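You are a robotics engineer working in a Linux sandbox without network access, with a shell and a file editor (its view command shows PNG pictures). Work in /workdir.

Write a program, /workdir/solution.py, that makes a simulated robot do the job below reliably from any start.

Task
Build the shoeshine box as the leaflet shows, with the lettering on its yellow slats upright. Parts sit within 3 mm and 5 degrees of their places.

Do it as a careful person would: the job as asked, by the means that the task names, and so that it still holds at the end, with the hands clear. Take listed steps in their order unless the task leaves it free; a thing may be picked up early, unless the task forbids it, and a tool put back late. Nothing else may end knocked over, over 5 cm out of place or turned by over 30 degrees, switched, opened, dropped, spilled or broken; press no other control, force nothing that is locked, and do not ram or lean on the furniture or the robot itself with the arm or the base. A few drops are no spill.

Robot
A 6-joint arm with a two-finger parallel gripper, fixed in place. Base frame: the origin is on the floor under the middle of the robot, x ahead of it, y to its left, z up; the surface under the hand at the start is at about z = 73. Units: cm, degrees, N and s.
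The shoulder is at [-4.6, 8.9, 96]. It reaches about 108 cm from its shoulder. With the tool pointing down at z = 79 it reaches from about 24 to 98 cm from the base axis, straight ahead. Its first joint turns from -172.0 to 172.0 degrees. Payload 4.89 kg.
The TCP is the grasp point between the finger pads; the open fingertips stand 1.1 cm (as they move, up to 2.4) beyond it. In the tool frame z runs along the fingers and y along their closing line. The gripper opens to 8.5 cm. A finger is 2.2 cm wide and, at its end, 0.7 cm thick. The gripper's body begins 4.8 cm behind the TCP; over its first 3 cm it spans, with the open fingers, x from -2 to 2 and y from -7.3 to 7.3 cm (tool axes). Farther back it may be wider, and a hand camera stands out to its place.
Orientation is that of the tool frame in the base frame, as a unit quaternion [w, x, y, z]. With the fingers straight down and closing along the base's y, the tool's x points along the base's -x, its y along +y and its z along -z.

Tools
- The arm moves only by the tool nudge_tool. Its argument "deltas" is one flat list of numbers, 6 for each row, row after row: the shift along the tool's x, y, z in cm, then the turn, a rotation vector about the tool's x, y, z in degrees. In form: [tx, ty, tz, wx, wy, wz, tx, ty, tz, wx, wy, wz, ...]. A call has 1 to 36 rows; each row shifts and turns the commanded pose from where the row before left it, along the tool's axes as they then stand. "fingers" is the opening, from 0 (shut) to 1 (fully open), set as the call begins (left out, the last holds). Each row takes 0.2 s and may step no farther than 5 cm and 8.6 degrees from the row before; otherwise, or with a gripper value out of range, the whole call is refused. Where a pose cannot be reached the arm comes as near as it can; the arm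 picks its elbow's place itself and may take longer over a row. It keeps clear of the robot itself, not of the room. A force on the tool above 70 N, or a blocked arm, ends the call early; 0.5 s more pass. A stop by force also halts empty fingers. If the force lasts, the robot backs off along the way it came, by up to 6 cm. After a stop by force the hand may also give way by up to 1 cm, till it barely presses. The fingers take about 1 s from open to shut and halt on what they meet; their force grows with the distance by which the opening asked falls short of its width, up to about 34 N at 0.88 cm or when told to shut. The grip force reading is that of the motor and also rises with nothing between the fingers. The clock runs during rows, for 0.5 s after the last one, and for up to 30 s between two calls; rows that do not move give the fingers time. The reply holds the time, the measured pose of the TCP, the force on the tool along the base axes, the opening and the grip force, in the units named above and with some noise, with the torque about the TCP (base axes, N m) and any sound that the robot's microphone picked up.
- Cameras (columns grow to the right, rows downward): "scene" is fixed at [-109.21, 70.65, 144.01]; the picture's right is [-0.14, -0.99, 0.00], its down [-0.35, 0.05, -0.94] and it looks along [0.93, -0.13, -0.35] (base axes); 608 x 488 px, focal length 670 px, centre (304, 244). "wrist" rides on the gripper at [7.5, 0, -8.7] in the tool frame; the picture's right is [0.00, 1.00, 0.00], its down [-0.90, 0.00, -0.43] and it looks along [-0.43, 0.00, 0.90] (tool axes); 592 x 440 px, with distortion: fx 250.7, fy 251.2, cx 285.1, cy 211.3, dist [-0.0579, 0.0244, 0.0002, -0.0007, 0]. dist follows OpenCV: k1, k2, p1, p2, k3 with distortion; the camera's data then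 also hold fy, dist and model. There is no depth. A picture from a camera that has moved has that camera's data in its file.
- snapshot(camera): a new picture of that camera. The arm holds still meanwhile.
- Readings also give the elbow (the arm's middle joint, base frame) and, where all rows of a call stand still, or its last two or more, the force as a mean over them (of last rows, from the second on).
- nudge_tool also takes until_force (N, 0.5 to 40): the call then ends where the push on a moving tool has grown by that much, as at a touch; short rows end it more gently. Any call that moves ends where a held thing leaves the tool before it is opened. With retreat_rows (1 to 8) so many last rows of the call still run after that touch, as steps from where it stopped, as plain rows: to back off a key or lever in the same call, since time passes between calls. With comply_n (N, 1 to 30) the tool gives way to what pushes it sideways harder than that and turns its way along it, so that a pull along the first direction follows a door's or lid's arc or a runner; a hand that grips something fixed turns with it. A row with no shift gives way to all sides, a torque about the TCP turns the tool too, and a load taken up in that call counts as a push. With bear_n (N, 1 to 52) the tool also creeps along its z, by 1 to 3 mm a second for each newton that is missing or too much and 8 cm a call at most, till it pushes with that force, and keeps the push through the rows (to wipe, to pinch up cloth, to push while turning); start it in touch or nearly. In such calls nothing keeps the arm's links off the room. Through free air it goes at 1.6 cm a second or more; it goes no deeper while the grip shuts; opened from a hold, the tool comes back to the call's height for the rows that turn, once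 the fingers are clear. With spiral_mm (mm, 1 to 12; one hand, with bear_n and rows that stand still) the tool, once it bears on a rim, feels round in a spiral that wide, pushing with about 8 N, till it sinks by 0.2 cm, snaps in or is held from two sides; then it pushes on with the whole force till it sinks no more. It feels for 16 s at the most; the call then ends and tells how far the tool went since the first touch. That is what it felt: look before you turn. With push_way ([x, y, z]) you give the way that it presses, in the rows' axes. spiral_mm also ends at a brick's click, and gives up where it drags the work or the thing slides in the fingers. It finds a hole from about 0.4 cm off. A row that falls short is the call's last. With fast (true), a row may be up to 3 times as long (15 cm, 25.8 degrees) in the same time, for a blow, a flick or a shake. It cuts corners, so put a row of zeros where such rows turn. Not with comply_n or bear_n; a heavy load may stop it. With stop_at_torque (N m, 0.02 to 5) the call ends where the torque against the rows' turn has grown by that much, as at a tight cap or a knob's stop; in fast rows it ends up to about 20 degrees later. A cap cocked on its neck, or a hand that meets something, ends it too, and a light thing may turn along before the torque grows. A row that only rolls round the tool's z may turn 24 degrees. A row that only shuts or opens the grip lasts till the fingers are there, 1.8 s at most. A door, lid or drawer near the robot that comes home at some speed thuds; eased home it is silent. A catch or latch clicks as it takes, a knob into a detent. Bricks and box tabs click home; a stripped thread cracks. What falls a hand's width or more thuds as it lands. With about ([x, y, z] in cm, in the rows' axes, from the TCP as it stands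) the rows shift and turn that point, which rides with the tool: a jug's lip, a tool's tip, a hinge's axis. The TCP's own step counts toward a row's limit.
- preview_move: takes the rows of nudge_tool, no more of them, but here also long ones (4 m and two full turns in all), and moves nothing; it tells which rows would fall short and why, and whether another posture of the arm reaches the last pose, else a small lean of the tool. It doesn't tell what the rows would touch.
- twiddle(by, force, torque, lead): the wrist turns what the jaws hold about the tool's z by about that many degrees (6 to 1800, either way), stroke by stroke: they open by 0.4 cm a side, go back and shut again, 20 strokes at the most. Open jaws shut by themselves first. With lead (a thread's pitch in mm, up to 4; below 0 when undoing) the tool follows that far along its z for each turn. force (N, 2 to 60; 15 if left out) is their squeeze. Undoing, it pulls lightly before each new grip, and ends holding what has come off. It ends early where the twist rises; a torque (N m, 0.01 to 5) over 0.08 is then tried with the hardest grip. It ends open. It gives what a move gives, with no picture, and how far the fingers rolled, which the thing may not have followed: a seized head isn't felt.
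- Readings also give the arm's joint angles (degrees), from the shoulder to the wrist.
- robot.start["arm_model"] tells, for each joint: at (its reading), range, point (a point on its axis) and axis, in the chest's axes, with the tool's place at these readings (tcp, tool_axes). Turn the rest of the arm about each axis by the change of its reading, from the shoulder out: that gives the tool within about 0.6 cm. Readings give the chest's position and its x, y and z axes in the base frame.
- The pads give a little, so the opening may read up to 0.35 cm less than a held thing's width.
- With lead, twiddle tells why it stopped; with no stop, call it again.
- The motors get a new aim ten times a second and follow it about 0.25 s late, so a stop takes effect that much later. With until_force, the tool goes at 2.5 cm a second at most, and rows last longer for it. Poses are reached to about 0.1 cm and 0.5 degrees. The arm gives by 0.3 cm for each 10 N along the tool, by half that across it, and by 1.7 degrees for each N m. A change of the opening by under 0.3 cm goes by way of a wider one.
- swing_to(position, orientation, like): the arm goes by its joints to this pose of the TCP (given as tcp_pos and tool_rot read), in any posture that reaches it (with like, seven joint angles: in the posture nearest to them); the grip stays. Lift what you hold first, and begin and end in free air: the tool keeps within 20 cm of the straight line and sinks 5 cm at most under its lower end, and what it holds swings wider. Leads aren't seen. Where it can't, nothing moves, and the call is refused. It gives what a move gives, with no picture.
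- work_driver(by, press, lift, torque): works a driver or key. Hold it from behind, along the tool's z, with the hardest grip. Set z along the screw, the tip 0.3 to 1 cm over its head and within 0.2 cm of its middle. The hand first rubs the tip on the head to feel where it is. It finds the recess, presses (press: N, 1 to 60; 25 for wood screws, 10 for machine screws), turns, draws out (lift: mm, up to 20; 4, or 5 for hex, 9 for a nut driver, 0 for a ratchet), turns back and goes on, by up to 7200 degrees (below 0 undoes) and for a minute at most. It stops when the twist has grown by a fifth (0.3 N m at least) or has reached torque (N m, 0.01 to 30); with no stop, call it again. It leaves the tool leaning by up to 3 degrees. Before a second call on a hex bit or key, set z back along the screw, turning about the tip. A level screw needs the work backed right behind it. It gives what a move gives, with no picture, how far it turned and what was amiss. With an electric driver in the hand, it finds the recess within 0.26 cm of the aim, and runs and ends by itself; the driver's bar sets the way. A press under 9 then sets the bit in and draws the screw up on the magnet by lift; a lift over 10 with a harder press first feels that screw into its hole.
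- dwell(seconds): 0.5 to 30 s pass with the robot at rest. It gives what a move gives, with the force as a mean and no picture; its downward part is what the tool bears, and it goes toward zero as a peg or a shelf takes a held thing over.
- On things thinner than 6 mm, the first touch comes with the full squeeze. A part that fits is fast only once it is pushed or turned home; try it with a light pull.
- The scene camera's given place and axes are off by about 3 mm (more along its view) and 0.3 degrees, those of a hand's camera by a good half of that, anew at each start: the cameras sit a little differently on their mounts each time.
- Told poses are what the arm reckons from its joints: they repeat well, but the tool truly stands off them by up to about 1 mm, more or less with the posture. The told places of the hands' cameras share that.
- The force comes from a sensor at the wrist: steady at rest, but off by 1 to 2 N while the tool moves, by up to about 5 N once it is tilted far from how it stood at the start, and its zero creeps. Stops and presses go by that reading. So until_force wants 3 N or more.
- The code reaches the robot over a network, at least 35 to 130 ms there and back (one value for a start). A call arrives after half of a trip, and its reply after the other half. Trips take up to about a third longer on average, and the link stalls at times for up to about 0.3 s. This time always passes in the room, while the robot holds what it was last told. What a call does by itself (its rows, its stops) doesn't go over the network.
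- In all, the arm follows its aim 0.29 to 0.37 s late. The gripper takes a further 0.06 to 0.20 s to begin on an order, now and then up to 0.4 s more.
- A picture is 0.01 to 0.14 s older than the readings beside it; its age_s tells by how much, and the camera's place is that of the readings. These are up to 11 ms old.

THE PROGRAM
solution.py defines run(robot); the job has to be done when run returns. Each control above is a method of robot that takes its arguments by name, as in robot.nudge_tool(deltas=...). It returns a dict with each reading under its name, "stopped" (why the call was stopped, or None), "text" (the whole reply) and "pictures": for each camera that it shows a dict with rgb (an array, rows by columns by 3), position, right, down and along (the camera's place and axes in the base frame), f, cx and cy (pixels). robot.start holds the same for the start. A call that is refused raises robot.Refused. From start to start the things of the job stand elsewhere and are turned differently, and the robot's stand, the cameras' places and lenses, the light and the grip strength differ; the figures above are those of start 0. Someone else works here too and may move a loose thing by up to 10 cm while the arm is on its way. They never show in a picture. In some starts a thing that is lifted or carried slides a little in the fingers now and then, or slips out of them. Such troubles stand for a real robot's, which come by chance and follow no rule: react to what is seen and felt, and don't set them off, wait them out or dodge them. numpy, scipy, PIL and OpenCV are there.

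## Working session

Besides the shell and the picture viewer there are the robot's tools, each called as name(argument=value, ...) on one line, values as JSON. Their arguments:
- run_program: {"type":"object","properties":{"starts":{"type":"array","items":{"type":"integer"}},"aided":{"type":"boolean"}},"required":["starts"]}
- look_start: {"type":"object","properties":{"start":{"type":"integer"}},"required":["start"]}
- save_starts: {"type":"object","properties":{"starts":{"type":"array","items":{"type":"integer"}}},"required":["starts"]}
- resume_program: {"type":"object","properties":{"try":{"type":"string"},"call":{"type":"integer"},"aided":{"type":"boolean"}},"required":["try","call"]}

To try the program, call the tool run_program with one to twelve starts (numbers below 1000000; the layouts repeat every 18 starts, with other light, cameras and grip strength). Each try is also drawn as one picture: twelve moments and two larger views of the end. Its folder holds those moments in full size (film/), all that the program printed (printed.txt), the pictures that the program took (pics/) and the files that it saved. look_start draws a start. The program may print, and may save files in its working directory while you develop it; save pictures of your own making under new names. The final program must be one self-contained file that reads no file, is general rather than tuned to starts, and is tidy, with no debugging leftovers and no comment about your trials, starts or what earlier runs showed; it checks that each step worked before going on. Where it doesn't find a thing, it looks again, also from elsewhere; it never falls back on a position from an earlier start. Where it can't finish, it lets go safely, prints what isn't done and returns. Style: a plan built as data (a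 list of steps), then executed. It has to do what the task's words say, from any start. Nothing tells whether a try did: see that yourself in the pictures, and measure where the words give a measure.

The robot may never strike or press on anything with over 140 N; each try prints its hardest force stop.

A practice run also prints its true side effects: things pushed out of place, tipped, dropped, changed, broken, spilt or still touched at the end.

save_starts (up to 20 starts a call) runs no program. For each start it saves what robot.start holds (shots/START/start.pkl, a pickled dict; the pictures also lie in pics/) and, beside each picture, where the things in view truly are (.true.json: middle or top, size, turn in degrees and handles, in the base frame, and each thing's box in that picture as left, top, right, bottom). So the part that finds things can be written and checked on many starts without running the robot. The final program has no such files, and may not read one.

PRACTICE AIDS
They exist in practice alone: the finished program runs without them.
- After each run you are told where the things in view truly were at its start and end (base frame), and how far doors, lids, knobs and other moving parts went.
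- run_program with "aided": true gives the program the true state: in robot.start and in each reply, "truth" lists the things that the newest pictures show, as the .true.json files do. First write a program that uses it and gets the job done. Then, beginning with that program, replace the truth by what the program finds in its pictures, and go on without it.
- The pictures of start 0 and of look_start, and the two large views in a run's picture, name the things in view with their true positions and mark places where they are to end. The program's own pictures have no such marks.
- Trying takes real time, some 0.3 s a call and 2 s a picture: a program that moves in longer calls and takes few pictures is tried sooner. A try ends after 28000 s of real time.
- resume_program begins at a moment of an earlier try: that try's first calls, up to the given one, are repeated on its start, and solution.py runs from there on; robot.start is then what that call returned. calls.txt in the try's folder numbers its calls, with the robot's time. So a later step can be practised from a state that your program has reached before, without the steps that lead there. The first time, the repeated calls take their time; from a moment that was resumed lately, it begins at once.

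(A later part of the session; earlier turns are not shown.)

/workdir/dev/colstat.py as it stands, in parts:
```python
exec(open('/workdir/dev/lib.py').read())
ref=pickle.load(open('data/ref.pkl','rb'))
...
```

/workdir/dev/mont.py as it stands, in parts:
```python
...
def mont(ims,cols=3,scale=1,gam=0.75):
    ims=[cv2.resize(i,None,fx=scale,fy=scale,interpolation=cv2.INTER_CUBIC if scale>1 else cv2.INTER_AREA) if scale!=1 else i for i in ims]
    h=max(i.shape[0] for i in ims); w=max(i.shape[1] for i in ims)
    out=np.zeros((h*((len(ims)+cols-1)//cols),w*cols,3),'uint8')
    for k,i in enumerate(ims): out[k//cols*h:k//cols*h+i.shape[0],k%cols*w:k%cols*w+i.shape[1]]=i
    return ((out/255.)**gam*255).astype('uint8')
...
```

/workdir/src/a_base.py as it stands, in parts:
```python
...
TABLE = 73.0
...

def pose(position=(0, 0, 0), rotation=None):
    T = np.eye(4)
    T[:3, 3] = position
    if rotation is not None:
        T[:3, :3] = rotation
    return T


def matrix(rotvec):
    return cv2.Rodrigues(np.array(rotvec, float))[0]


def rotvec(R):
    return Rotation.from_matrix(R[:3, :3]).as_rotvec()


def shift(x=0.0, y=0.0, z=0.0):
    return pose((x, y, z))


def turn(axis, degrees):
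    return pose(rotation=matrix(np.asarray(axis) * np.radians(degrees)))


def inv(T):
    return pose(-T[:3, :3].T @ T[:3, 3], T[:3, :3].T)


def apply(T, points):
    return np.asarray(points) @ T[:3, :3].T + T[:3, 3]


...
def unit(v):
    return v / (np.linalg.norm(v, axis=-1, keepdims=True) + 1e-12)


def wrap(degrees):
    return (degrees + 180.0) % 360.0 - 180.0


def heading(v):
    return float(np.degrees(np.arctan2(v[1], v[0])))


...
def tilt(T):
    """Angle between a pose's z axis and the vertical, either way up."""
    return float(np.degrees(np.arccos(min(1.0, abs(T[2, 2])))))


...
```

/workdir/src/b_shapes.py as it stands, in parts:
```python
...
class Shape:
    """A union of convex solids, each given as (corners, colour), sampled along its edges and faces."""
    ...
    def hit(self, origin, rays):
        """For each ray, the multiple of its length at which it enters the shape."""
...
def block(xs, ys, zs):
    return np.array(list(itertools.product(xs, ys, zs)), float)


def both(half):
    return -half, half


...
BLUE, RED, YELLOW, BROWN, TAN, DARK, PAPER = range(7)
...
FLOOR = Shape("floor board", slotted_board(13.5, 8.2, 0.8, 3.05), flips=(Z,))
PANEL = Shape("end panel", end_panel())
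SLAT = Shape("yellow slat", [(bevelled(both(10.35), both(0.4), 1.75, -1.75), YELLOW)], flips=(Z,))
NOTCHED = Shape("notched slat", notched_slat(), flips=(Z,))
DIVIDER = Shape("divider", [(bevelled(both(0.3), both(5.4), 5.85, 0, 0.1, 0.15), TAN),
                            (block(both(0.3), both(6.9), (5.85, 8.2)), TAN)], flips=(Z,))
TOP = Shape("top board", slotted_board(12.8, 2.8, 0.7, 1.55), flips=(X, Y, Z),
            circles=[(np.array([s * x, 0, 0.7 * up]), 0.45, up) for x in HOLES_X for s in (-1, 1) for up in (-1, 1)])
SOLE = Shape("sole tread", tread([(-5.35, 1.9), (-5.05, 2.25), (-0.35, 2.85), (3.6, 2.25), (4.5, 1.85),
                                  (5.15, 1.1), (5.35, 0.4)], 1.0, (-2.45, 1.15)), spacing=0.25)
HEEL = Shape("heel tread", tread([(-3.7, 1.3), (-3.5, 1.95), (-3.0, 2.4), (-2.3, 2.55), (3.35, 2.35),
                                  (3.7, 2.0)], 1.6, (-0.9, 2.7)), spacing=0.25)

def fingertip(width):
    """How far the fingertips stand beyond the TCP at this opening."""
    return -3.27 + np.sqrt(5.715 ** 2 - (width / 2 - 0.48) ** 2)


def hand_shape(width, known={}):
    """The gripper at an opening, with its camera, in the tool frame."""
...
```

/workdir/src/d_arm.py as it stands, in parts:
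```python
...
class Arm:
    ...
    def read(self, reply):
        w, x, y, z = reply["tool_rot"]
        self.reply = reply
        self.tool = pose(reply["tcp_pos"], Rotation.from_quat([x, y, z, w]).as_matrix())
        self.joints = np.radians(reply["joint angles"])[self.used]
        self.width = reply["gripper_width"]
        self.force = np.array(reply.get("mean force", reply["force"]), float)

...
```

View /workdir/v/a.png

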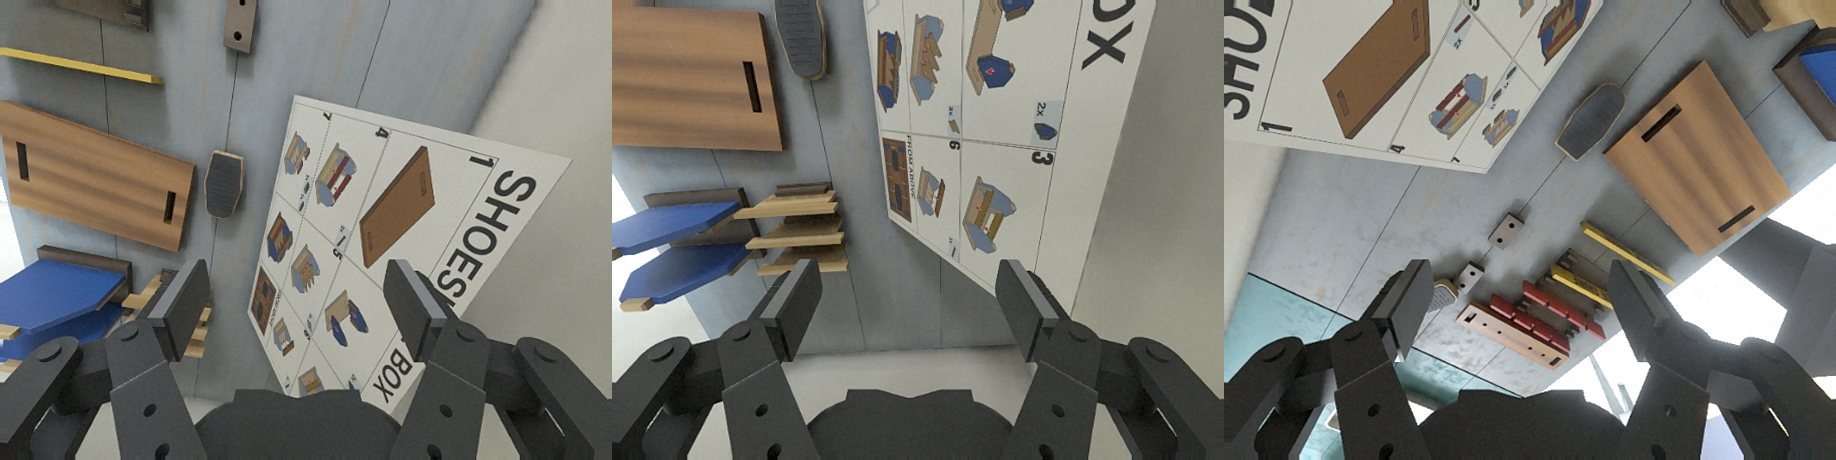

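```bash
cd /workdir; python3 - <<'E'
import re
s=open('src/b_shapes.py').read()
s=s.replace('''

def fingertip(width):''','''LEAFLET = Shape("leaflet", [([(x, y, z) for x in both(21.0) for y, z in ((0, 0), (13.5, 26.5), (19.3, 0))], PAPER)],
                spacing=1.2)


def fingertip(width):''')
open('src/b_shapes.py','w').write(s)
E
cat > src/c_vision.py <<'E'


# ---------------------------------------------------------------- pictures

# For each colour: the range of its hue (degrees), and the saturations at which it begins, is full, fades and ends.
COLOURS = {BLUE: (-125, -85, (0.10, 0.22, 8, 9)), RED: (15, 36, (0.22, 0.42, 8, 9)),
           YELLOW: (62, 78, (0.28, 0.48, 8, 9)), BROWN: (44, 54, (0.12, 0.28, 8, 9)),
           TAN: (52, 65, (0.09, 0.26, 0.7, 1.0)), DARK: (-180, 180, (-2, -1, 0.10, 0.22)),
           PAPER: (68, 105, (0.04, 0.09, 0.24, 0.34))}


class Thing:
    """A part and its pose, as far as that is known."""

    def __init__(self, shape, T=None):
        self.shape, self.T = shape, T

    @property
    def middle(self):
        return apply(self.T, self.shape.middle)

    @property
    def corners(self):
        return apply(self.T, self.shape.corners)

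    def distance(self, points):
        return self.shape.distance(apply(inv(self.T), points))

    def moved(self, step):
        """Its pose after a shift and a turn about its middle, given as six numbers."""
        return pose(self.middle + step[:3], matrix(step[3:])) @ pose(-self.middle) @ self.T


class Camera:
    """What is learned about a camera: how it sits on its mount, and its colour cast."""

    def __init__(self):
        self.mount, self.balance = np.eye(4), np.ones(3)


class View:
    """A picture freed from lens distortion, with its camera and the parts' colours in it."""
    MARGIN = 10

    def __init__(self, picture, device, tool=None, width=None):
        self.device, self.tool, self.width = device, tool, width
        axes = np.transpose([picture["right"], picture["down"], picture["along"]])
        self.told = pose(picture["position"], Rotation.from_matrix(axes).as_matrix())
        f, cx, cy = picture["f"], picture["cx"] - 0.5, picture["cy"] - 0.5
        self.f, self.centre = f, np.array([cx, cy]) + self.MARGIN
        lens = np.array([[f, 0, cx], [0, picture.get("fy", f), cy], [0, 0, 1]])
        self.lens = np.array([[f, 0, self.centre[0]], [0, f, self.centre[1]], [0, 0, 1]])
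        rgb = np.asarray(picture["rgb"], np.uint8)
        self.size = np.array(rgb.shape[1::-1]) + 2 * self.MARGIN
        maps = cv2.initUndistortRectifyMap(lens, np.array(picture.get("dist", [0.0] * 5), float), None, self.lens,
                                           tuple(self.size), cv2.CV_32FC1)
        self.image = cv2.remap(rgb, *maps, cv2.INTER_CUBIC, borderMode=cv2.BORDER_REPLICATE).astype(np.float32)
        self.clear = cv2.remap(np.ones(rgb.shape[:2], np.uint8), *maps, cv2.INTER_NEAREST)
        if tool is not None:
            self.clear &= 1 - cv2.dilate(self.hand_outline(), np.ones((7, 7), np.uint8))
        self.clear = cv2.erode(self.clear, np.ones((5, 5), np.uint8), borderValue=0)
        self.paint()

    def paint(self):
        """Works out how well each pixel fits each colour, from 0 to 255."""
        red, green, blue = cv2.split(cv2.GaussianBlur(self.image * np.float32(self.device.balance), (0, 0), 0.6))
        level = (red + green + blue) / 3 + 8
        a, b = (red - green) / level, ((red + green) / 2 - blue) / level
        hue, saturation = np.degrees(np.arctan2(b, a)), np.hypot(a, b)
        slack = 3.0 + 150.0 / (1 + level * saturation) ** 1.3
        self.layers = [np.uint8(255 * np.exp(-0.5 * ((hue - np.clip(hue, low, high)) / slack) ** 2)
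                                * np.interp(saturation, steps, (0, 1, 1, 0)))
                       for low, high, steps in COLOURS.values()]

    @property
    def camera(self):
        return self.told @ self.device.mount

    def project(self, points):
        local = apply(inv(self.camera), points)
        return local[..., :2] / np.maximum(local[..., 2:], 0.5) * self.f + self.centre, local

    def rays(self, pixels):
        flat = (np.asarray(pixels, float) - self.centre) / self.f
        return np.c_[flat, np.ones(len(flat))] @ self.camera[:3, :3].T

    def at(self, layer, pixels):
        """A layer's values at the nearest pixels."""
        pixels = np.clip(np.rint(pixels), 0, self.size - 1).astype(int)
        return layer[pixels[..., 1], pixels[..., 0]]

    def tint(self, colours, pixels):
        """How well each pixel (or row of pixels) fits the colour named for it, from 0 to 1."""
        result = np.zeros(pixels.shape[:-1])
        for colour in np.unique(colours):
            chosen = pixels[colours == colour]
            result[colours == colour] = sample(self.layers[colour], chosen.reshape(len(chosen), -1, 2)).reshape(
                chosen.shape[:-1]) / 255
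        return result

    def shows(self, points):
        pixels, local = self.project(points)
        return (local[:, 2] > 2) & (self.at(self.clear, pixels) > 0)

    def outline(self, solids, T):
        mask = np.zeros(self.size[::-1], np.uint8)
        for corners in solids:
            pixels, local = self.project(apply(T, corners))
            if local[:, 2].min() > 0.5:
                cv2.fillConvexPoly(mask, cv2.convexHull(np.rint(pixels * 4).astype(np.int32)), 1, shift=2)
        return mask

    def hand_outline(self):
        """The hand; for a camera that stands apart from it, also the wrist above it."""
        solids = hand_shape(self.width).solids
        if np.linalg.norm(self.told[:3, 3] - self.tool[:3, 3]) < 15:
            return self.outline(solids[:11], self.tool)
        return self.outline(solids + [block(both(6.0), both(6.0), (-30.0, -17.0))], self.tool)


def sample(layer, pixels):
    pixels = pixels.astype(np.float32)
    return cv2.remap(layer, pixels[..., 0], pixels[..., 1], cv2.INTER_LINEAR, borderMode=cv2.BORDER_REPLICATE)


def hidden(view, points, things):
    """Which of the points lie behind one of the things."""
    eye = view.camera[:3, 3]
    rays = points - eye
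    rays *= 1 - 0.06 / np.linalg.norm(rays, axis=1, keepdims=True)
    result = np.zeros(len(points), bool)
    for thing in things:
        result |= thing.shape.hit(apply(inv(thing.T), eye), rays @ thing.T[:3, :3]) < 1
    return result


def visible_edges(view, thing, others):
    """The edge samples that a view shows, and for each whether it lies on an outline or on a crease."""
    shape, T = thing.shape, thing.T
    facing = np.einsum("ijk,ik->ij", shape.edge_normals, unit(apply(inv(T), view.camera[:3, 3]) - shape.edge))
    points = apply(T, shape.edge + 0.02 * shape.edge_normals.sum(1))
    keep = np.flatnonzero((facing.max(1) > 0) & view.shows(points))
    if len(keep):
        keep = keep[~hidden(view, points[keep], [thing] + others)]
    return keep, facing[keep].min(1) <= 0


def visible_skin(view, thing, others, most=250):
    """The face samples that a view shows."""
    shape, T = thing.shape, thing.T
    skin, normal = shape.skin[:most], shape.skin_normal[:most]
    facing = (normal * unit(apply(inv(T), view.camera[:3, 3]) - skin)).sum(1)
    points = apply(T, skin + 0.02 * normal)
    keep = np.flatnonzero((facing > 0.15) & view.shows(points))
    return keep[~hidden(view, points[keep], [thing] + others)] if len(keep) else keep


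# ---------------------------------------------------------------- fitting shapes to pictures

def match_edges(view, thing, seen, reach):
    """Looks across each visible edge for a step in the picture, up to reach pixels off.

    Gives how the edge's place depends on the thing's pose and on the camera's mount, the offsets and their weights.
    """
    shape, T = thing.shape, thing.T
    keep, rim = seen
    points = apply(T, shape.edge[keep])
    pixels, local = view.project(points)
    along = view.project(points + 0.1 * shape.edge_way[keep] @ T[:3, :3].T)[0] - pixels
    length = np.linalg.norm(along, axis=1) * local[:, 2] / (0.1 * view.f)
    along = unit(along)
    across = along[:, ::-1] * [1, -1]
    outward = view.project(points + 0.1 * shape.edge_normals[keep].sum(1) @ T[:3, :3].T)[0] - pixels
    across *= np.where((across * outward).sum(1) < 0, -1, 1)[:, None]

    steps = np.arange(-np.ceil(reach) - 1.5, np.ceil(reach) + 1.6, 0.5)
    line = pixels[:, None] + steps[:, None] * across[:, None]
    profile = sum(sample(view.image, line + k * along[:, None]) for k in (-1, 0, 1)) / 3
    change = profile[:, 2:] - profile[:, :-2]
    grey = change.mean(2, keepdims=True)
    slope = np.sqrt(grey[..., 0] ** 2 + 3 * ((change - grey) ** 2).sum(2))
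    slope *= (90 / (30 + profile.mean((1, 2))))[:, None] ** 0.7
    before, strength, after, steps = slope[:, 1:-3], slope[:, 2:-2], slope[:, 3:-1], steps[3:-3]
    tint = view.tint(shape.edge_colour[keep], line)
    inside, outside = np.maximum(tint[:, :-6], tint[:, 2:-4]), tint[:, 6:]
    fitting = np.where(rim[:, None], inside * (1 - 0.6 * outside), 0.4 * np.maximum(inside, outside)) + 0.03
    worth = np.clip((strength - 3) / 15, 0, 1) * fitting * ((strength >= before) & (strength > after))
    best = np.arange(len(keep)), (worth * np.minimum(strength, 60) ** 0.3
                                  * np.exp(-0.5 * (steps / (0.7 * reach)) ** 2)).argmax(1)
    a, b, c = before[best], strength[best], after[best]
    offset = steps[best[1]] + 0.5 * np.clip(0.5 * (a - c) / (a - 2 * b + c - 1e-6), -0.5, 0.5)

    by_camera = np.c_[across, -(across * local[:, :2]).sum(1) / local[:, 2]] * view.f / local[:, 2:]
    by_world = by_camera @ view.camera[:3, :3].T
    rates = np.c_[by_world, np.cross(points - thing.middle, by_world), -by_camera, -np.cross(local, by_camera)]
    return rates, offset, worth[best] * np.minimum(1, 1.5 * length)


def certainty(shifts, turns, R=np.eye(3)):
    """The weight of a belief about a pose, from its doubt in cm and in degrees along the axes R."""
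    doubt = np.r_[np.broadcast_to(shifts, 3), np.radians(np.broadcast_to(turns, 3))]
    axes = np.kron(np.eye(2), R)
    return axes @ np.diag(doubt ** -2.0) @ axes.T


def fit(things, views, others, reaches, beliefs=None, cameras=()):
    """Moves the things (and the mounts of the named cameras) till their edges lie on those in the views.

    A belief is a pose and its certainty. Gives the certainty of each thing's new pose.
    """
    blocks = list(things) + list(cameras)
    beliefs = beliefs or {}
    seen, places = {}, {}
    for reach in reaches:
        prior = np.kron(np.eye(len(blocks)), certainty(1.5, 12.0))
        pull = np.zeros(len(prior))
        for i, block_ in enumerate(blocks):
            if block_ in beliefs:
                T, weight = beliefs[block_]
                if block_ in cameras:
                    step = inv(block_.mount) @ T
                    off = np.r_[step[:3, 3], rotvec(step)]
                else:
                    off = np.r_[apply(T, block_.shape.middle) - block_.middle, rotvec(T @ inv(block_.T))]
                prior[6 * i:6 * i + 6, 6 * i:6 * i + 6] += weight
                pull[6 * i:6 * i + 6] = weight @ off
        rows = []
        for i, thing in enumerate(things):
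            if i not in places or np.abs(thing.corners - places[i]).max() > 0.25:
                around = [other for other in dict.fromkeys(list(others) + list(things)) if other is not thing]
                seen[i], places[i] = [visible_edges(view, thing, around) for view in views], thing.corners
            for view, (keep, rim) in zip(views, seen[i]):
                chosen = rim | (reach < 2.6)
                if chosen.sum() > 2:
                    rates, offset, weight = match_edges(view, thing, (keep[chosen], rim[chosen]), reach)
                    columns = np.arange(6) + 6 * i
                    if view.device in cameras:
                        columns = np.r_[columns, np.arange(6) + 6 * blocks.index(view.device)]
                    rows.append((columns, rates[:, :len(columns)], offset, weight / max(1.0, weight.sum() / 60)))
        step = np.zeros(len(pull))
        for scale in (0.8, 0.5, 0.35, 0.3):
            normal, push = prior.copy(), pull.copy()
            for columns, rates, offset, weight in rows:
                weight = weight / (1 + ((offset - rates @ step[columns]) / (scale * reach)) ** 2) ** 2
                weight *= 3.0 / reach
                normal[np.ix_(columns, columns)] += rates.T @ (rates * weight[:, None])
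                push[columns] += rates.T @ (weight * offset)
            step = np.linalg.solve(normal, push)
        for block_, part in zip(blocks, step.reshape(-1, 6)):
            if block_ in cameras:
                block_.mount = block_.mount @ pose(part[:3], matrix(part[3:]))
            else:
                block_.T = block_.moved(part)
    return [normal[6 * i:6 * i + 6, 6 * i:6 * i + 6] for i in range(len(things))]


def agreement(thing, views, others):
    """How well the views bear a pose out, from 0 to 1, and on how many outline samples that rests."""
    others = [other for other in others if other is not thing]
    edges, faces = [np.zeros(0)], [np.zeros(0)]
    for view in views:
        keep, rim = visible_edges(view, thing, others)
        if rim.sum() > 2:
            _, offset, weight = match_edges(view, thing, (keep[rim], rim[rim]), 1.5)
            edges.append(np.minimum(1, 3 * weight) * np.exp(-0.5 * (offset / 0.9) ** 2))
            keep = visible_skin(view, thing, others)
            if len(keep):
                faces.append(view.tint(thing.shape.skin_colour[keep],
                                       view.project(apply(thing.T, thing.shape.skin[keep]))[0]))
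    edges, faces = np.concatenate(edges), np.concatenate(faces)
    return edges.sum() / (len(edges) + 5) * min(1.0, (faces.sum() + 1) / (len(faces) + 2) / 0.6), len(edges)


# ---------------------------------------------------------------- finding shapes

class Cloud:
    """How much each spot above the table has each colour, taken over several views."""
    CELL = 0.5

    def __init__(self, views, low, high):
        self.low = np.r_[low, TABLE - 1.0]
        self.count = ((np.r_[high, TABLE + 19.0] - self.low) / self.CELL).astype(int) + 1
        total = np.zeros((*self.count[::-1], 8), np.float32)
        for view in views:
            rows, columns = np.indices(view.size[::-1])
            steep = -unit(view.rays(np.c_[columns.ravel(), rows.ravel()]))[:, 2].reshape(rows.shape)
            weight = np.float32(view.clear * np.clip(steep, 0, 1) ** 2)
            layers = [cv2.dilate(layer, np.ones((2, 2))) if colour == TAN else layer
                      for colour, layer in enumerate(view.layers)]
            layers = np.dstack(layers + [np.full_like(layers[0], 255)]) * weight[..., None]
            halves = [np.ascontiguousarray(half, np.uint8) for half in np.dsplit(layers, 2)]
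            for k in range(self.count[2]):
                plane = np.c_[self.CELL * np.eye(4, 2), np.r_[self.low + k * self.CELL * Z, 1]]
                warp = view.lens @ inv(view.camera)[:3] @ plane
                for i, half in enumerate(halves):
                    total[k, ..., 4 * i:4 * i + 4] += cv2.warpPerspective(
                        half, warp, tuple(self.count[:2]), flags=cv2.WARP_INVERSE_MAP | cv2.INTER_LINEAR)
        self.seen = total[..., 7] / 255
        self.values = np.ascontiguousarray(np.moveaxis(total[..., :7] / (total[..., 7:] + 40), 3, 0))

    def spots(self, colour, height, least):
        """The places at a height that have a colour."""
        k = int(round((height - self.low[2]) / self.CELL))
        j, i = np.nonzero(self.values[colour, k] > least)
        return self.low + self.CELL * np.c_[i, j, np.full(len(i), k)]

    def cells(self, points, colours):
        i, j, k = np.moveaxis(np.rint(points / self.CELL).astype(int), -1, 0)
        return ((colours * self.count[2] + k) * self.count[1] + j) * self.count[0] + i

    def smooth(self, points, colours):
        i, j, k = np.moveaxis((points - self.low) / self.CELL, -1, 0)
        stack = self.values.reshape(-1, *self.values.shape[2:])
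        k = np.clip(k, 0, self.count[2] - 1) + colours * self.count[2]
        return ndimage.map_coordinates(stack, [k, j, i], order=1, prefilter=False)


def template(shape, attitude):
    """Points of a shape and around it, with the colours that they should and should not have."""
    colour, R = shape.colours[0], attitude[:3, :3]
    rng = np.random.default_rng(0)
    upper = shape.edge_normals @ R[2]
    rim = rng.permutation(np.flatnonzero((upper.max(1) > 0.4) & (shape.edge_colour == colour)))[:60]
    side = shape.edge_normals[rim, upper[rim].argmin(1)]
    inside = shape.edge[rim] - 0.1 * side
    around = shape.edge[rim] + 0.08 * shape.radius ** 0.5 * 3 * side + 0.3 * R[2]
    skin = np.flatnonzero((shape.skin_normal @ R[2] > -0.5) & (shape.skin_colour == colour))[:50]
    rubber = np.flatnonzero((shape.skin_normal @ R[2] > 0.7) & (shape.skin_colour == DARK))[:30]
    groups = [(inside, colour, 0.5), (shape.skin[skin], colour, 0.5), (around[shape.distance(around) > 0.3], colour, -0.9)]
    if len(rubber):
        core = shape.middle + 0.7 * (shape.skin[rubber] - shape.middle)
        groups = [(inside, colour, 1.3), (core, colour, -1.0), (groups[2][0], colour, -0.8)]
    if shape is LEAFLET:
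        low = shape.skin[(shape.skin[:, 2] < 8) & (shape.skin_normal[:, 1] < -0.5)][:100]
        front = np.array([(x, -1.5, 0) for x in np.linspace(-20, 20, 30)]
                         + [(x, y, 0) for x in (-23, 23) for y in np.linspace(0, 8, 10)])
        groups = [(low, PAPER, 1.3), (front, PAPER, -1.0)]
    return (np.vstack([g[0] for g in groups]), np.concatenate([np.full(len(g[0]), g[1]) for g in groups]),
            np.concatenate([np.full(len(g[0]), g[2] / len(g[0])) for g in groups]))


def search(cloud, shape, attitude, most):
    """The best places and turns for a shape that lies in a given way, with their scores."""
    points, colours, weights = template(shape, attitude)
    points = apply(attitude, points)
    sure = np.flatnonzero(weights > 0)
    anchor = points[sure[np.linalg.norm(points[sure] - points[sure].mean(0), axis=1).argmin()]]
    spots = cloud.spots(colours[0], anchor[2], 0.25)
    if not len(spots):
        return []
    spots = spots[::len(spots) // 4000 + 1]
    bases = cloud.cells(spots - cloud.low, 0)
    symmetric = any(abs((attitude @ flip @ inv(attitude))[2, 2] - 1) < 0.01 for flip in shape.flips[1:])
    yaws = np.arange(0, 180 if symmetric else 360, np.clip(35 / shape.radius, 3, 8))
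    values = cloud.values.ravel()
    scores = np.array([values.take(bases[:, None] + cloud.cells(apply(turn(Z, yaw), points - anchor), colours),
                                   mode="clip") @ np.float32(weights) for yaw in yaws])
    found = []
    for flat in np.argsort(-scores.ravel())[:3000]:
        i, j = divmod(flat, len(spots))
        T = pose([*spots[j, :2], anchor[2]]) @ turn(Z, yaws[i]) @ pose(-anchor) @ attitude
        if scores[i, j] < max(0.1, 0.4 * scores.max()) or len(found) == most:
            break
        if all(distinct(shape, T, other) for _, other in found):
            found.append((scores[i, j], T))
    return found


def distinct(shape, A, B, least=1.2):
    """Whether two poses of a shape take up clearly different room."""
    corners = shape.corners[::max(1, len(shape.corners) // 40)]
    return np.percentile(shape.distance(apply(inv(A) @ B, corners)), 80) > least


def polish(cloud, thing):
    """Lets a pose climb to where the cloud fits it best, tilting as well; gives the score."""
    points, colours, weights = template(thing.shape, thing.T)
    rng = np.random.default_rng(0)
    arms = np.maximum(np.ptp(thing.shape.corners, axis=0)[[1, 0, 0]], np.ptp(thing.shape.corners, axis=0)[[2, 2, 1]])
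    spread = np.r_[0.4, 0.4, 0.4, 0.9 / arms]
    for shrink in 0.85 ** np.arange(12):
        steps = rng.normal(size=(50, 6)) * spread * shrink
        turns = Rotation.from_rotvec(steps[:, 3:] @ thing.T[:3, :3].T)
        local = (points - thing.shape.middle) @ thing.T[:3, :3].T
        trials = np.einsum("nij,pj->npi", turns.as_matrix(), local) + (thing.middle + steps[:, :3])[:, None]
        scores = cloud.smooth(trials, colours) @ weights
        best = np.argsort(-scores)[:8]
        thing.T = thing.moved(np.r_[steps[best, :3].mean(0), turns[best].as_rotvec().mean(0)])
    return scores[best].mean()
E
cat > dev/lib.py <<'E'
import glob,sys,pickle,json,time,os
os.environ.setdefault('OPENBLAS_NUM_THREADS','1')
for _f in sorted(glob.glob('/workdir/src/*.py')): exec(compile(open(_f).read(),_f,'exec'))
cv2.setNumThreads(1)
sys.path.insert(0,'/workdir/dev'); from mont import mont
np.set_printoptions(precision=3,suppress=True,linewidth=170)
SHAPES={s.name:s for s in (FLOOR,PANEL,SLAT,NOTCHED,DIVIDER,TOP,SOLE,HEEL)}
SEEDS=[4]+[s for s in range(18,36) if s!=22]
def load(seed): return pickle.load(open(f'/workdir/data/s{seed}.pkl','rb'))
def truths(S):
    out=[]
    for s in S:
        for t in s['truth'] or []:
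            if not any(o['name']==t['name'] and np.linalg.norm(np.subtract(o['centre'],t['centre']))<1 for o in out): out.append(t)
    return out
def draw(view,things,scale=2,col=(0,255,0)):
    im=cv2.resize(np.clip(view.image[:,:,::-1],0,255).astype('uint8'),None,fx=scale,fy=scale,interpolation=cv2.INTER_CUBIC)
    things=[t for t in things if t.T is not None]
    for th in things:
        e=visible_edges(view,th,[o for o in things if o is not th])
        uv,_=view.project(apply(th.T,th.shape.edge[e[0]]))
        for (u,v),s in zip(uv,e[1]): cv2.circle(im,(int(((u+.5)*scale-.5)*16),int(((v+.5)*scale-.5)*16)),10,col if s else (255,0,255),-1,cv2.LINE_AA,4)
    return im
E
cat > dev/t1.py <<'E'
exec(open('/workdir/dev/lib.py').read())
seed=int(sys.argv[1]); S=load(seed); cam=Camera()
t0=time.time()
V=[View(s['pic'],cam,s['tool'],8.5) for s in S if s['tag']=='survey']
g=np.array([(x,y,TABLE) for x in range(-10,90,2) for y in range(-10,100,2)],float); g=g[(np.hypot(g[:,0],g[:,1])>45)&(np.hypot(g[:,0],g[:,1])<85)]
c=np.vstack([v.at(cv2.blur(v.image,(5,5)),v.project(g[v.shows(g)])[0]) for v in V]); c=c[(c.mean(1)>25)&(c.mean(1)<200)]; c/=c.mean(1,keepdims=True)
m=np.ones(3)
for r in (0.15,0.1,0.07,0.05,0.05): m=np.median(c[np.linalg.norm(c-m,axis=1)<r],0)
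cam.balance=1/m; print(cam.balance)
for v in V: v.paint()
print(time.time()-t0)
cl=Cloud(V,(-30,-15),(100,110)); print(time.time()-t0)
ims=[]
for c,h in ((BLUE,85),(RED,76.3),(YELLOW,76),(BROWN,74.5),(TAN,75),(PAPER,74)):
    ims.append(cv2.cvtColor(np.uint8(255*cl.values[c,int((h-72)*2)]),cv2.COLOR_GRAY2BGR)[::-1])
cv2.imwrite('v/a.png',mont(ims,3,2,1))
E
python3 dev/t1.py 26
```

```text
[1.027 0.98  0.993]
0.451371431350708
1.612243413925171
```

View /workdir/v/a.png

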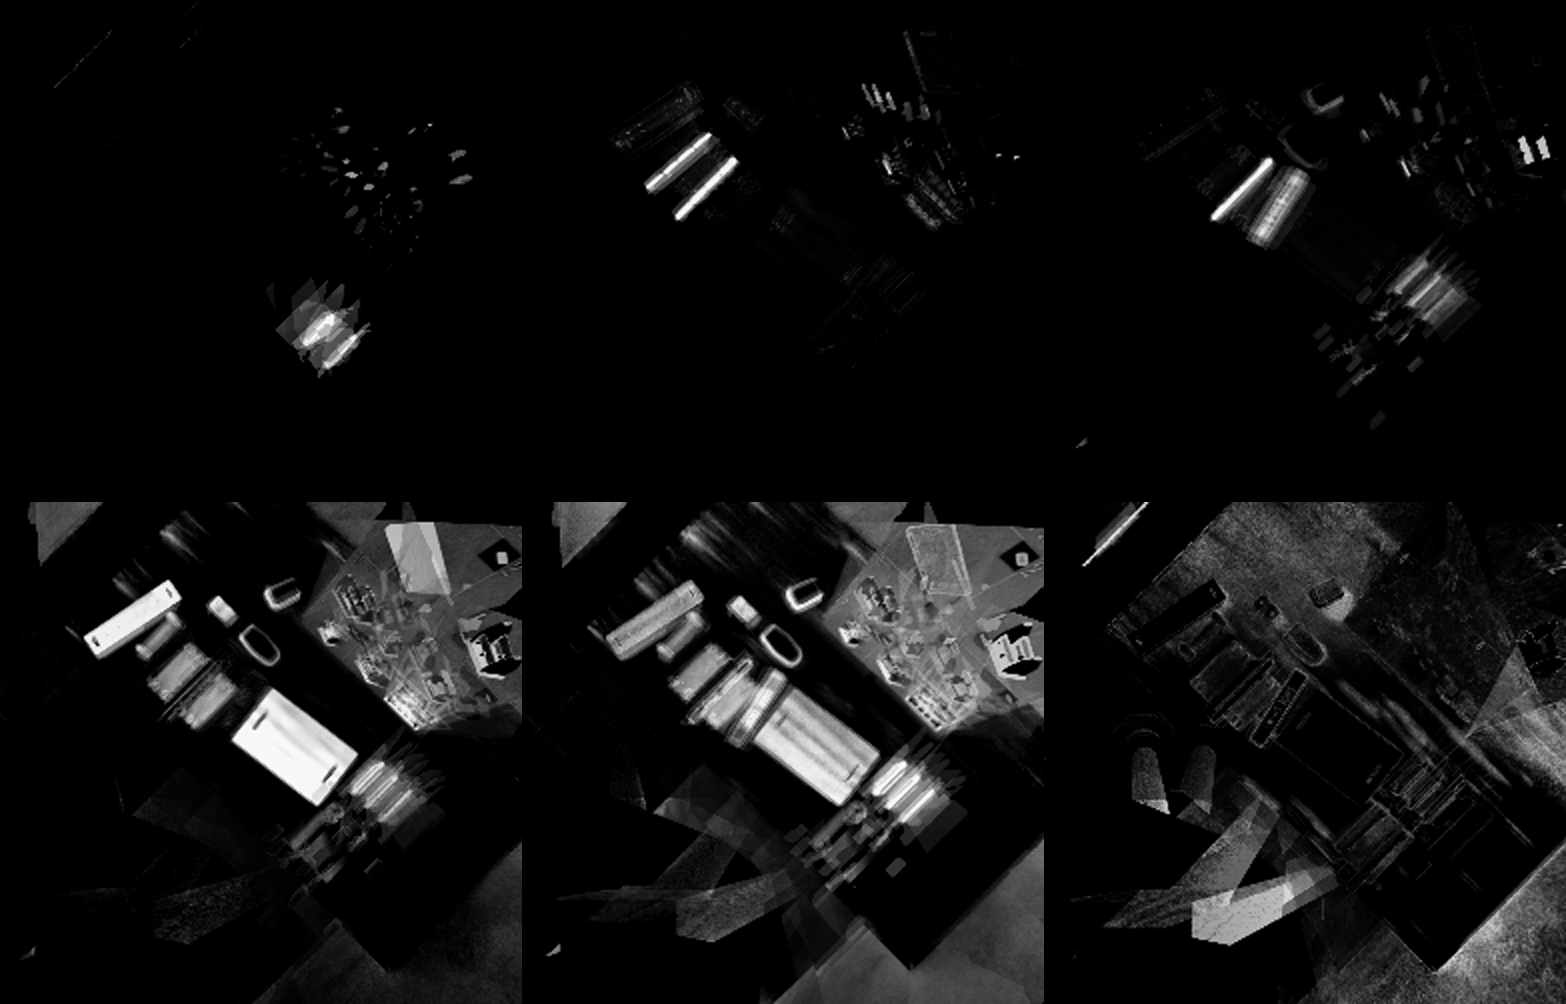

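```bash
cd /workdir; cat > dev/t2.py <<'E'
exec(open('/workdir/dev/lib.py').read())
for seed in SEEDS:
    S=load(seed); cam=Camera()
    V=[View(s['pic'],cam,s['tool'],8.5) for s in S if s['tag']=='survey']
    g=np.array([(x,y,TABLE) for x in range(-10,90,2) for y in range(-10,100,2)],float); g=g[(np.hypot(g[:,0],g[:,1])>45)&(np.hypot(g[:,0],g[:,1])<85)]
    c=np.vstack([v.at(cv2.blur(v.image,(5,5)),v.project(g[v.shows(g)])[0]) for v in V]); c=c[(c.mean(1)>25)&(c.mean(1)<200)]; c/=c.mean(1,keepdims=True)
    m=np.ones(3)
    for r in (0.15,0.1,0.07,0.05,0.05): m=np.median(c[np.linalg.norm(c-m,axis=1)<r],0)
    cam.balance=1/m
    L=[t for t in truths(S) if t['name']=='leaflet'][0]
    T=pose(L['centre'])@turn(Z,L['yaw'])@pose(-LEAFLET.middle)
    p=LEAFLET.skin[(LEAFLET.skin_normal[:,1]<-.5)&(LEAFLET.skin[:,2]<10)]; P=apply(T,p)
    def feat(P):
        c=np.vstack([v.at(cv2.blur(v.image,(3,3)),v.project(P[v.shows(P)])[0]) for v in V[1:9]])*cam.balance
        l=c.mean(1)+8; a=(c[:,0]-c[:,1])/l; b=((c[:,0]+c[:,1])/2-c[:,2])/l
        return np.degrees(np.arctan2(b,a)),np.hypot(a,b),l
    h,s,l=feat(P); k=(s<.35)&(l>np.median(l)*.9)
    h2,s2,l2=feat(apply(T,[(x,-2,0) for x in np.linspace(-20,20,40)]))
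    print(seed,cam.balance,np.percentile(h[k],[15,50,85]).round(),np.percentile(s[k],[15,50,85]).round(2),np.median(l).round(),'table',np.percentile(s2,[50,85]).round(2),np.median(l2).round())
E
python3 dev/t2.py
```

```text
4 [1.044 0.981 0.975] [58. 60. 63.] [0.1  0.11 0.13] 136.0 table [0.02 0.04] 101.0
18 [1.037 0.982 0.983] [57. 59. 61.] [0.09 0.1  0.11] 147.0 table [0.01 0.01] 106.0
19 [1.061 0.99  0.954] [53. 56. 58.] [0.1  0.11 0.12] 150.0 table [0.02 0.1 ] 105.0
20 [1.028 0.991 0.982] [56. 60. 65.] [0.11 0.13 0.16] 82.0 table [0.02 0.03] 74.0
21 [1.085 0.998 0.929] [57. 58. 60.] [0.12 0.13 0.15] 157.0 table [0.01 0.02] 111.0
23 [1.007 0.966 1.029] [53. 55. 58.] [0.1  0.13 0.15] 125.0 table [0.02 0.04] 96.0
24 [0.993 0.98  1.028] [57. 59. 61.] [0.08 0.09 0.1 ] 137.0 table [0.01 0.07] 101.0
25 [1.019 0.979 1.004] [56. 59. 61.] [0.11 0.13 0.15] 90.0 table [0.02 0.04] 66.0
26 [1.027 0.98  0.993] [49. 51. 53.] [0.14 0.16 0.17] 86.0 table [0.04 0.05] 71.0
27 [0.979 0.998 1.024] [54. 57. 59.] [0.1  0.11 0.12] 77.0 table [0.03 0.08] 57.0
28 [1.04  0.984 0.978] [55. 58. 60.] [0.08 0.1  0.11] 166.0 table [0.01 0.04] 124.0
29 [1.087 0.969 0.954] [55. 57. 59.] [0.1  0.11 0.12] 150.0 table [0.01 0.02] 109.0
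30 [0.968 0.983 1.053] [53. 55. 58.] [0.07 0.08 0.09] 157.0 table [0.01 0.08] 111.0
31 [1.108 1.002 0.909] [56. 58. 59.] [0.17 0.21 0.25] 94.0 table [0.03 0.07] 83.0
32 [0.988 0.989 1.022] [50. 55. 59.] [0.08 0.1  0.12] 91.0 table [0.02 0.04] 72.0
33 [1.002 1.001 0.997] [56. 59. 61.] [0.15 0.18 0.19] 75.0 table [0.06 0.1 ] 66.0
34 [1.012 0.993 0.993] [55. 58. 60.] [0.1  0.12 0.14] 116.0 table [0.01 0.05] 99.0
35 [1.062 0.977 0.966] [55. 57. 58.] [0.09 0.1  0.11] 164.0 table [0.01 0.01] 115.0
```

```bash
cd /workdir; sed -i 's/PAPER: (68, 105, (0.04, 0.09, 0.24, 0.34))/PAPER: (46, 68, (0.04, 0.08, 0.26, 0.4))/' src/c_vision.py
cat > dev/t3.py <<'E'
exec(open('/workdir/dev/lib.py').read())
ref=pickle.load(open('data/ref.pkl','rb'))
acc=[];ims=[]
for seed in (4,18,24,26,28,29,35):
    S=load(seed); cam=Camera(); cam.mount=ref[seed][0]
    V=[View(s['pic'],cam,s['tool'],8.5) for s in S if s['tag']=='survey']
    th=[Thing(SHAPES[n],T) for n,T in ref[seed][1]]
    for t in th:
        if t.shape is not SLAT: continue
        for v in V:
            e=apply(inv(t.T),v.camera[:3,3]); s=-np.sign(e[1])
            if abs(unit(e)[1])<0.5: continue
            x,z=np.meshgrid(np.arange(-6.6,6.61,0.05),np.arange(1.5,-1.51,-0.05))
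            P=apply(t.T,np.c_[s*x.ravel(),np.full(x.size,-s*0.4),z.ravel()])
            if not v.shows(P).all() or hidden(v,P[::37],[o for o in th if o is not t]).any(): continue
            im=sample(v.image,v.project(P)[0].reshape(*x.shape,2))[...,0]; im=(im-np.percentile(im,5))/(np.percentile(im,90)-np.percentile(im,5))
            acc.append((np.linalg.norm(e),tilt(t.T),im))
up=np.mean([a[2] for a in acc if a[1]<10],0); print(len(acc))
al=[a[2] if (a[2]*up).sum()>(a[2][::-1,::-1]*up).sum() else a[2][::-1,::-1] for a in acc]
print([(int(a[1]),round(np.corrcoef(a[2].ravel(),up.ravel())[0,1],2),round(np.corrcoef(a[2][::-1,::-1].ravel(),up.ravel())[0,1],2)) for a in acc])
m=np.mean(al,0); np.save('data/letters.npy',m)
cv2.imwrite('v/a.png',cv2.resize(np.uint8(np.clip(np.vstack([up,m]),0,1)*255),None,fx=4,fy=4))
b=cv2.blur(m,(4,5))[6:56:8,12:253:3]
for r in b: print(''.join('#' if v<0.5 else ' ' for v in r))
print(b.shape)
E
python3 dev/t3.py
```

```text
34
[(0, np.float64(0.93), np.float64(0.2)), (0, np.float64(0.93), np.float64(0.19)), (89, np.float64(0.75), np.float64(0.49)), (89, np.float64(0.74), np.float64(0.49)), (89, np.float64(0.71), np.float64(0.5)), (89, np.float64(0.74), np.float64(0.5)), (89, np.float64(0.81), np.float64(0.48)), (89, np.float64(0.78), np.float64(0.47)), (0, np.float64(0.93), np.float64(0.23)), (0, np.float64(0.94), np.float64(0.13)), (0, np.float64(0.9), np.float64(0.29)), (89, np.float64(0.77), np.float64(0.53)), (89, np.float64(0.76), np.float64(0.51)), (89, np.float64(0.77), np.float64(0.51)), (89, np.float64(0.8), np.float64(0.5)), (89, np.float64(0.77), np.float64(0.5)), (89, np.float64(0.82), np.float64(0.49)), (2, np.float64(0.97), np.float64(0.15)), (89, np.float64(0.74), np.float64(0.52)), (89, np.float64(0.69), np.float64(0.54)),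 (89, np.float64(0.69), np.float64(0.54)), (89, np.float64(0.73), np.float64(0.54)), (89, np.float64(0.75), np.float64(0.48)), (89, np.float64(0.74), np.float64(0.46)), (89, np.float64(0.74), np.float64(0.52)), (0, np.float64(0.92), np.float64(0.14)), (1, np.float64(0.96), np.float64(0.23)), (0, np.float64(0.97), np.float64(0.06)), (0, np.float64(0.95), np.float64(0.05)), (2, np.float64(0.94), np.float64(0.01)), (2, np.float64(0.94), np.float64(0.03)), (1, np.float64(0.98), np.float64(0.22)), (1, np.float64(0.94), np.float64(0.02)), (1, np.float64(0.93), np.float64(0.18))]
   ####    #    #     ####    #####        ####    ##   #    #   ##   #    ####  
 ######## ###  ##################        ######## ###  ######## ########  ####   
  ####    ############# #########         ####    ############# ########  ####   
   #####  #########################         ####  ############################## 
 ###############################         ####################################    
 ##################################      ####################################### 
   ####    #          ###      ###          ##                        #    ####  
(7, 81)
```

View /workdir/v/a.png

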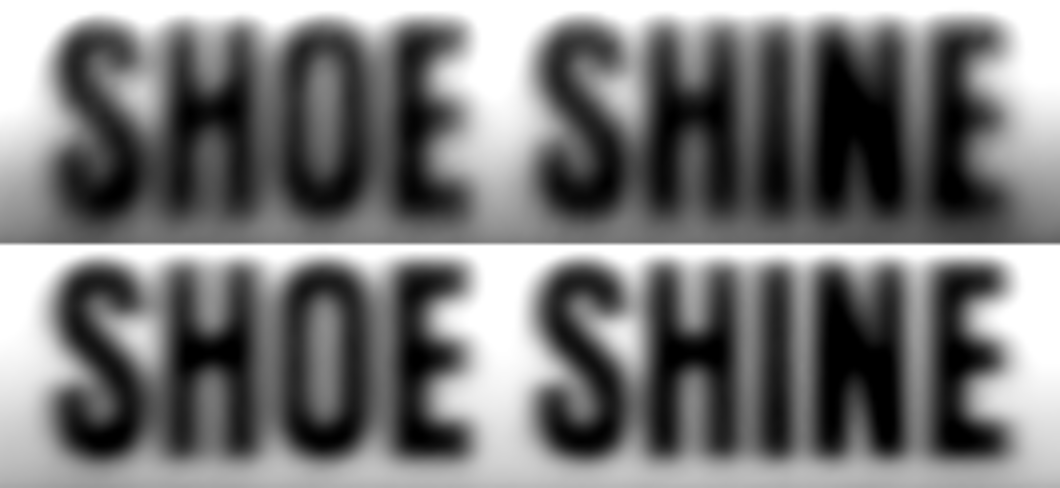

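```bash
cd /workdir; python3 - <<'E'
import numpy as np,cv2
m=np.load('data/letters.npy')
b=cv2.blur(m,(2,5))[9:52:7,12:253:3]
b=(b-b.min(1,keepdims=True))/(b.max(1,keepdims=True)-b.min(1,keepdims=True))
for r in b: print('    "'+''.join('#' if v<0.38 else ' ' for v in r)+'",')
E
cat > src/d_scene.py <<'E'


# ---------------------------------------------------------------- the scene

def lying(height, axis=X, degrees=0):
    return shift(z=TABLE + height) @ turn(axis, degrees)


# How many there are of each shape, and the ways that it usually lies.
STOCK = {
    PANEL: (2, [lying(1.6)]),
    LEAFLET: (1, [lying(0.0)]),
    FLOOR: (1, [lying(0.8)]),
    DIVIDER: (3, [lying(0.5)]),
    TOP: (1, [lying(1.0), lying(2.1)]),
    NOTCHED: (2, [lying(2.0), lying(0.6, X, 90), lying(1.8, X, 50)]),
    SLAT: (2, [lying(2.0), lying(0.6, X, 90), lying(1.8, X, 50)]),
    SOLE: (1, [lying(1.0), lying(1.6)]),
    HEEL: (1, [lying(1.0), lying(1.6)]),
}
# Turns that leave a shape's outline nearly the same.
LOOKALIKES = {PANEL: [turn(Z, 180)], NOTCHED: [turn(X, 180)],
              SOLE: [turn(Z, 180)], HEEL: [turn(Z, 180)]}


def overlap(thing, other):
    """How deep two things reach into each other, where they do."""
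    if np.linalg.norm(thing.middle - other.middle) > thing.shape.radius + other.shape.radius:
        return 0.0
    return max(np.mean(b.distance(apply(a.T, a.shape.skin[:200])) < 0.15) for a, b in ((thing, other), (other, thing)))


def lettering(thing, views, others):
    """Above zero if a slat's lettering stands upright in its frame, below if it is upside down."""
    ink = cv2.GaussianBlur(np.float32([[c == "#" for c in row] for row in LETTERING]), (0, 0), 1.0, sigmaY=0.3)
    ink = (ink - ink.mean(1, keepdims=True)) - (ink - ink.mean(1, keepdims=True))[::-1, ::-1]
    x, z = np.meshgrid(np.linspace(-6, 6, ink.shape[1]), np.linspace(1.05, -1.05, ink.shape[0]))
    total = 0.0
    for view in views:
        toward = unit(apply(inv(thing.T), view.camera[:3, 3]))[1]
        side = np.sign(toward)
        points = apply(thing.T, np.c_[-side * x.ravel(), np.full(x.size, 0.42 * side), z.ravel()])
        free = view.shows(points) & ~hidden(view, points, [other for other in others if other is not thing])
        if abs(toward) > 0.2 and free.mean() > 0.3:
            free, shade = free.reshape(x.shape), sample(view.image, view.project(points)[0].reshape(*x.shape, 2))[..., 0]
            shade = (shade - (shade * free).sum(1, keepdims=True) / (free.sum(1, keepdims=True) + 1e-6)) * free
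            total -= (unit(shade.ravel()) @ unit(ink.ravel())) * abs(toward)
    return total


def settle(thing, views, others, reaches=(5, 3.5, 2.5, 1.5)):
    """Fits a rough pose and those that look like it, and keeps the best; gives how well the views bear it out."""
    trials = []
    for twist in [np.eye(4)] + LOOKALIKES.get(thing.shape, []):
        trial = Thing(thing.shape, (trials[0][1] if trials else thing.T) @ twist)
        fit([trial], views, others, reaches)
        trials.append((agreement(trial, views, others)[0], trial.T))
    quality, thing.T = max(trials, key=lambda entry: entry[0])
    if thing.shape is SLAT and lettering(thing, views, others) < 0:
        thing.T = thing.T @ turn(X, 180)
    return quality


def best_views(views, point, most):
    """The views that show a point from nearest by."""
    point = np.array([point])
    views = [view for view in views if view.shows(point + [[3, 0, 0], [-3, 0, 0], [0, 3, 0], [0, -3, 0]]).any()]
    return sorted(views, key=lambda view: np.linalg.norm(view.camera[:3, 3] - point))[:most]


def find(shape, count, attitudes, cloud, views, others, log=None):
    """Up to count things of a shape that the views show, besides the others."""
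    rough = sorted((entry for attitude in attitudes for entry in search(cloud, shape, attitude, count + 3)),
                   key=lambda entry: -entry[0])
    trials = []
    for _, T in rough[:3 * count + 4]:
        thing = Thing(shape, T)
        score = polish(cloud, thing)
        if all(overlap(thing, other) < 0.3 for other in others):
            trials.append((score, thing))
    trials.sort(key=lambda entry: -entry[0])
    found = []
    for score, thing in trials:
        sure = [other for quality, other in found if quality > 0.5]
        if len(sure) >= count or any(overlap(thing, other) > 0.3 for other in sure):
            continue
        around = others + sure
        quality = settle(thing, best_views(views, thing.middle, 7), around)
        if log is not None:
            log.append((shape.name, round(score, 2), round(quality, 2), thing.middle.round(1)))
        if thing.corners[:, 2].min() > TABLE - 1.0:
            found.append((quality, thing))
    result = []
    for quality, thing in sorted(found, key=lambda entry: -entry[0]):
        if quality > 0.22 and len(result) < count and all(overlap(thing, other) < 0.3 for other in others + result):
            result.append(thing)
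    return result


def white_balance(device, views):
    """Sets a camera's colour cast so that the table is grey."""
    grid = block(range(-10, 90, 2), range(-10, 100, 2), [TABLE])
    grid = grid[np.abs(np.hypot(grid[:, 0], grid[:, 1]) - 65) < 20]
    colours = np.vstack([view.at(cv2.blur(view.image, (5, 5)), view.project(grid[view.shows(grid)])[0])
                         for view in views])
    colours = colours[(colours.mean(1) > 25) & (colours.mean(1) < 200)]
    colours, grey = colours / colours.mean(1, keepdims=True), np.ones(3)
    for radius in (0.2, 0.12, 0.07, 0.05, 0.05):
        near = colours[np.linalg.norm(colours - grey, axis=1) < radius]
        grey = np.median(near, 0) if len(near) > 20 else grey
    device.balance = 1 / grey
    for view in views:
        view.paint()
E
mv src/d_arm.py src/e_arm.py
```

```text
    "  ######   ##  ###   ######  ######       ######   ##   ##  ##  #### ###  ###### ",
    " ###  #   ###  ###  ### ###  ###          ##       ##  ###  ##  ########  ###    ",
    "  ###      #######  ##   ##  ###          ####     #######  ##  ########  ###    ",
    "    ###   ########  ##   ##  #####          ####   #######  ##  ########  #####  ",
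    "     #### ###  ###  ##   ### ###              ### ###  ###  ### ########  ###    ",
    "  ####### ###  ###  #######  ####         ####### ###  ###  ### ###  ###  ####   ",
    "  ######  ###  ###   #####   ######        #####   ##   ##  ##  ###  ###  ###### ",
```

```bash
cd /workdir; python3 - <<'E'
s=open('src/b_shapes.py').read()
s=s.replace('''

def fingertip(width):''','''LETTERING = ("  ######  ###  ###   ######  ######       ######  ###  ###  ##  ###  ###  ###### ",
             " ###  ##  ###  ###  ###  ##  ###         ###  ##  ###  ###  ##  #### ###  ###    ",
             "  ###     ########  ##   ##  ###          ####    ########  ##  ########  ###    ",
             "    ###   ########  ##   ##  #####          ####  ########  ##  ########  #####  ",
             "     #### ###  ###  ##   ##  ###              ### ###  ###  ##  ########  ###    ",
             " ###  ### ###  ###  ###  ##  ###         ###  ### ###  ###  ##  ### ####  ###    ",
             "  ######  ###  ###   #####   ######       ######  ###  ###  ##  ###  ###  ###### ")


def fingertip(width):''')
open('src/b_shapes.py','w').write(s)
E
cat > dev/det.py <<'E'
exec(open('/workdir/dev/lib.py').read())
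ref=pickle.load(open('data/ref.pkl','rb'))
verbose='-v' in sys.argv
for seed in [int(a) for a in sys.argv[1:] if a!='-v']:
    S=load(seed); cam=Camera(); t0=time.time()
    V=[View(s['pic'],cam,s['tool'],8.5) for s in S if s['tag']=='survey']
    white_balance(cam,V)
    cl=Cloud(V,(-30,-15),(105,110)); things=[]; log=[]
    for sh,(n,att) in STOCK.items():
        things+=find(sh,n,att,cl,V,things,log)
        if sh is FLOOR:
            fit([t for t in things if t.shape is not LEAFLET],V,things,(3,2,1.5),{cam:(np.eye(4),certainty(0.3,0.2)),things[-1]:(pose([0,0,73.8])@turn(Z,heading(things[-1].T[:3,0])),certainty((1e3,1e3,.02),(.1,.1,1e3)))},[cam])
    parts=[t for t in things if t.shape is not LEAFLET]
    fl=[t for t in things if t.shape is FLOOR][0]
    fit(parts,V,things,(2,1.5),{cam:(np.eye(4),certainty(0.3,0.2)),fl:(pose([0,0,73.8])@turn(Z,heading(fl.T[:3,0])),certainty((1e3,1e3,.02),(.1,.1,1e3)))},[cam])
    out=[]
    for t in truths(S):
        c=[th for th in things if th.shape.name==t['name']]
        if not c: out.append('MISSING '+t['name']); continue
        th=min(c,key=lambda th:np.linalg.norm(th.middle-t['centre'])); d=np.linalg.norm(th.middle-t['centre'])
        dy=wrap(heading(th.T[:3,0])-t['yaw']); 
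        if th.shape.flips[1:]: dy=wrap(2*dy)/2
        dt=np.degrees(np.arccos(th.T[2,2]))-t['tilt']
        if th.shape is TOP: dt=tilt(th.T)-t['tilt']
        q=agreement(th,best_views(V,th.middle,7),things)[0]
        if d>(0.25 if t['name']!='leaflet' else 1) or abs(dy)>2.5 or abs(dt)>2.5 or q<0.45: out.append(f"{t['name']} d={d:.2f} dy={dy:.0f} dt={dt:.0f} q={q:.2f}")
    print(seed,f'{time.time()-t0:.0f}s',len(things),out,flush=True)
    if verbose:
        for l in log: print('   ',*l)
    pickle.dump((cam.mount,cam.balance,[(t.shape.name,t.T) for t in things]),open(f'data/det{seed}.pkl','wb'))
E
python3 dev/det.py -v 26
```

```text
26 4s 12 ['divider d=9.54 dy=-0 dt=0 q=0.73', 'divider d=4.74 dy=-0 dt=0 q=0.73', 'MISSING leaflet']
    end panel 0.54 0.64 [55.1 22.1 81. ]
    end panel 0.45 0.58 [49.7 27.4 81.1]
    leaflet 0.97 0.01 [94.7  6.7 84.9]
    leaflet 0.92 0.52 [94.5  5.  87.4]
    leaflet 0.92 0.52 [94.6  5.1 87.4]
    leaflet 0.92 0.52 [93.6  3.5 87. ]
    floor board 0.71 0.73 [43.5 48.9 73.5]
    divider 0.63 0.74 [68.5 34.2 77.6]
    divider 0.41 0.36 [61.6 27.9 77.9]
    top board 0.7 0.93 [ 2.9 81.3 73.7]
    notched slat 0.54 0.92 [ 9.  69.9 74.8]
    notched slat 0.49 0.76 [15.9 63.  75.3]
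    yellow slat 0.7 0.85 [28.5 58.7 73.4]
    yellow slat 0.57 0.85 [19.3 62.9 75.2]
    sole tread 0.48 0.79 [35.  74.  74.5]
    heel tread 0.41 0.86 [40.4 87.1 74.5]
```

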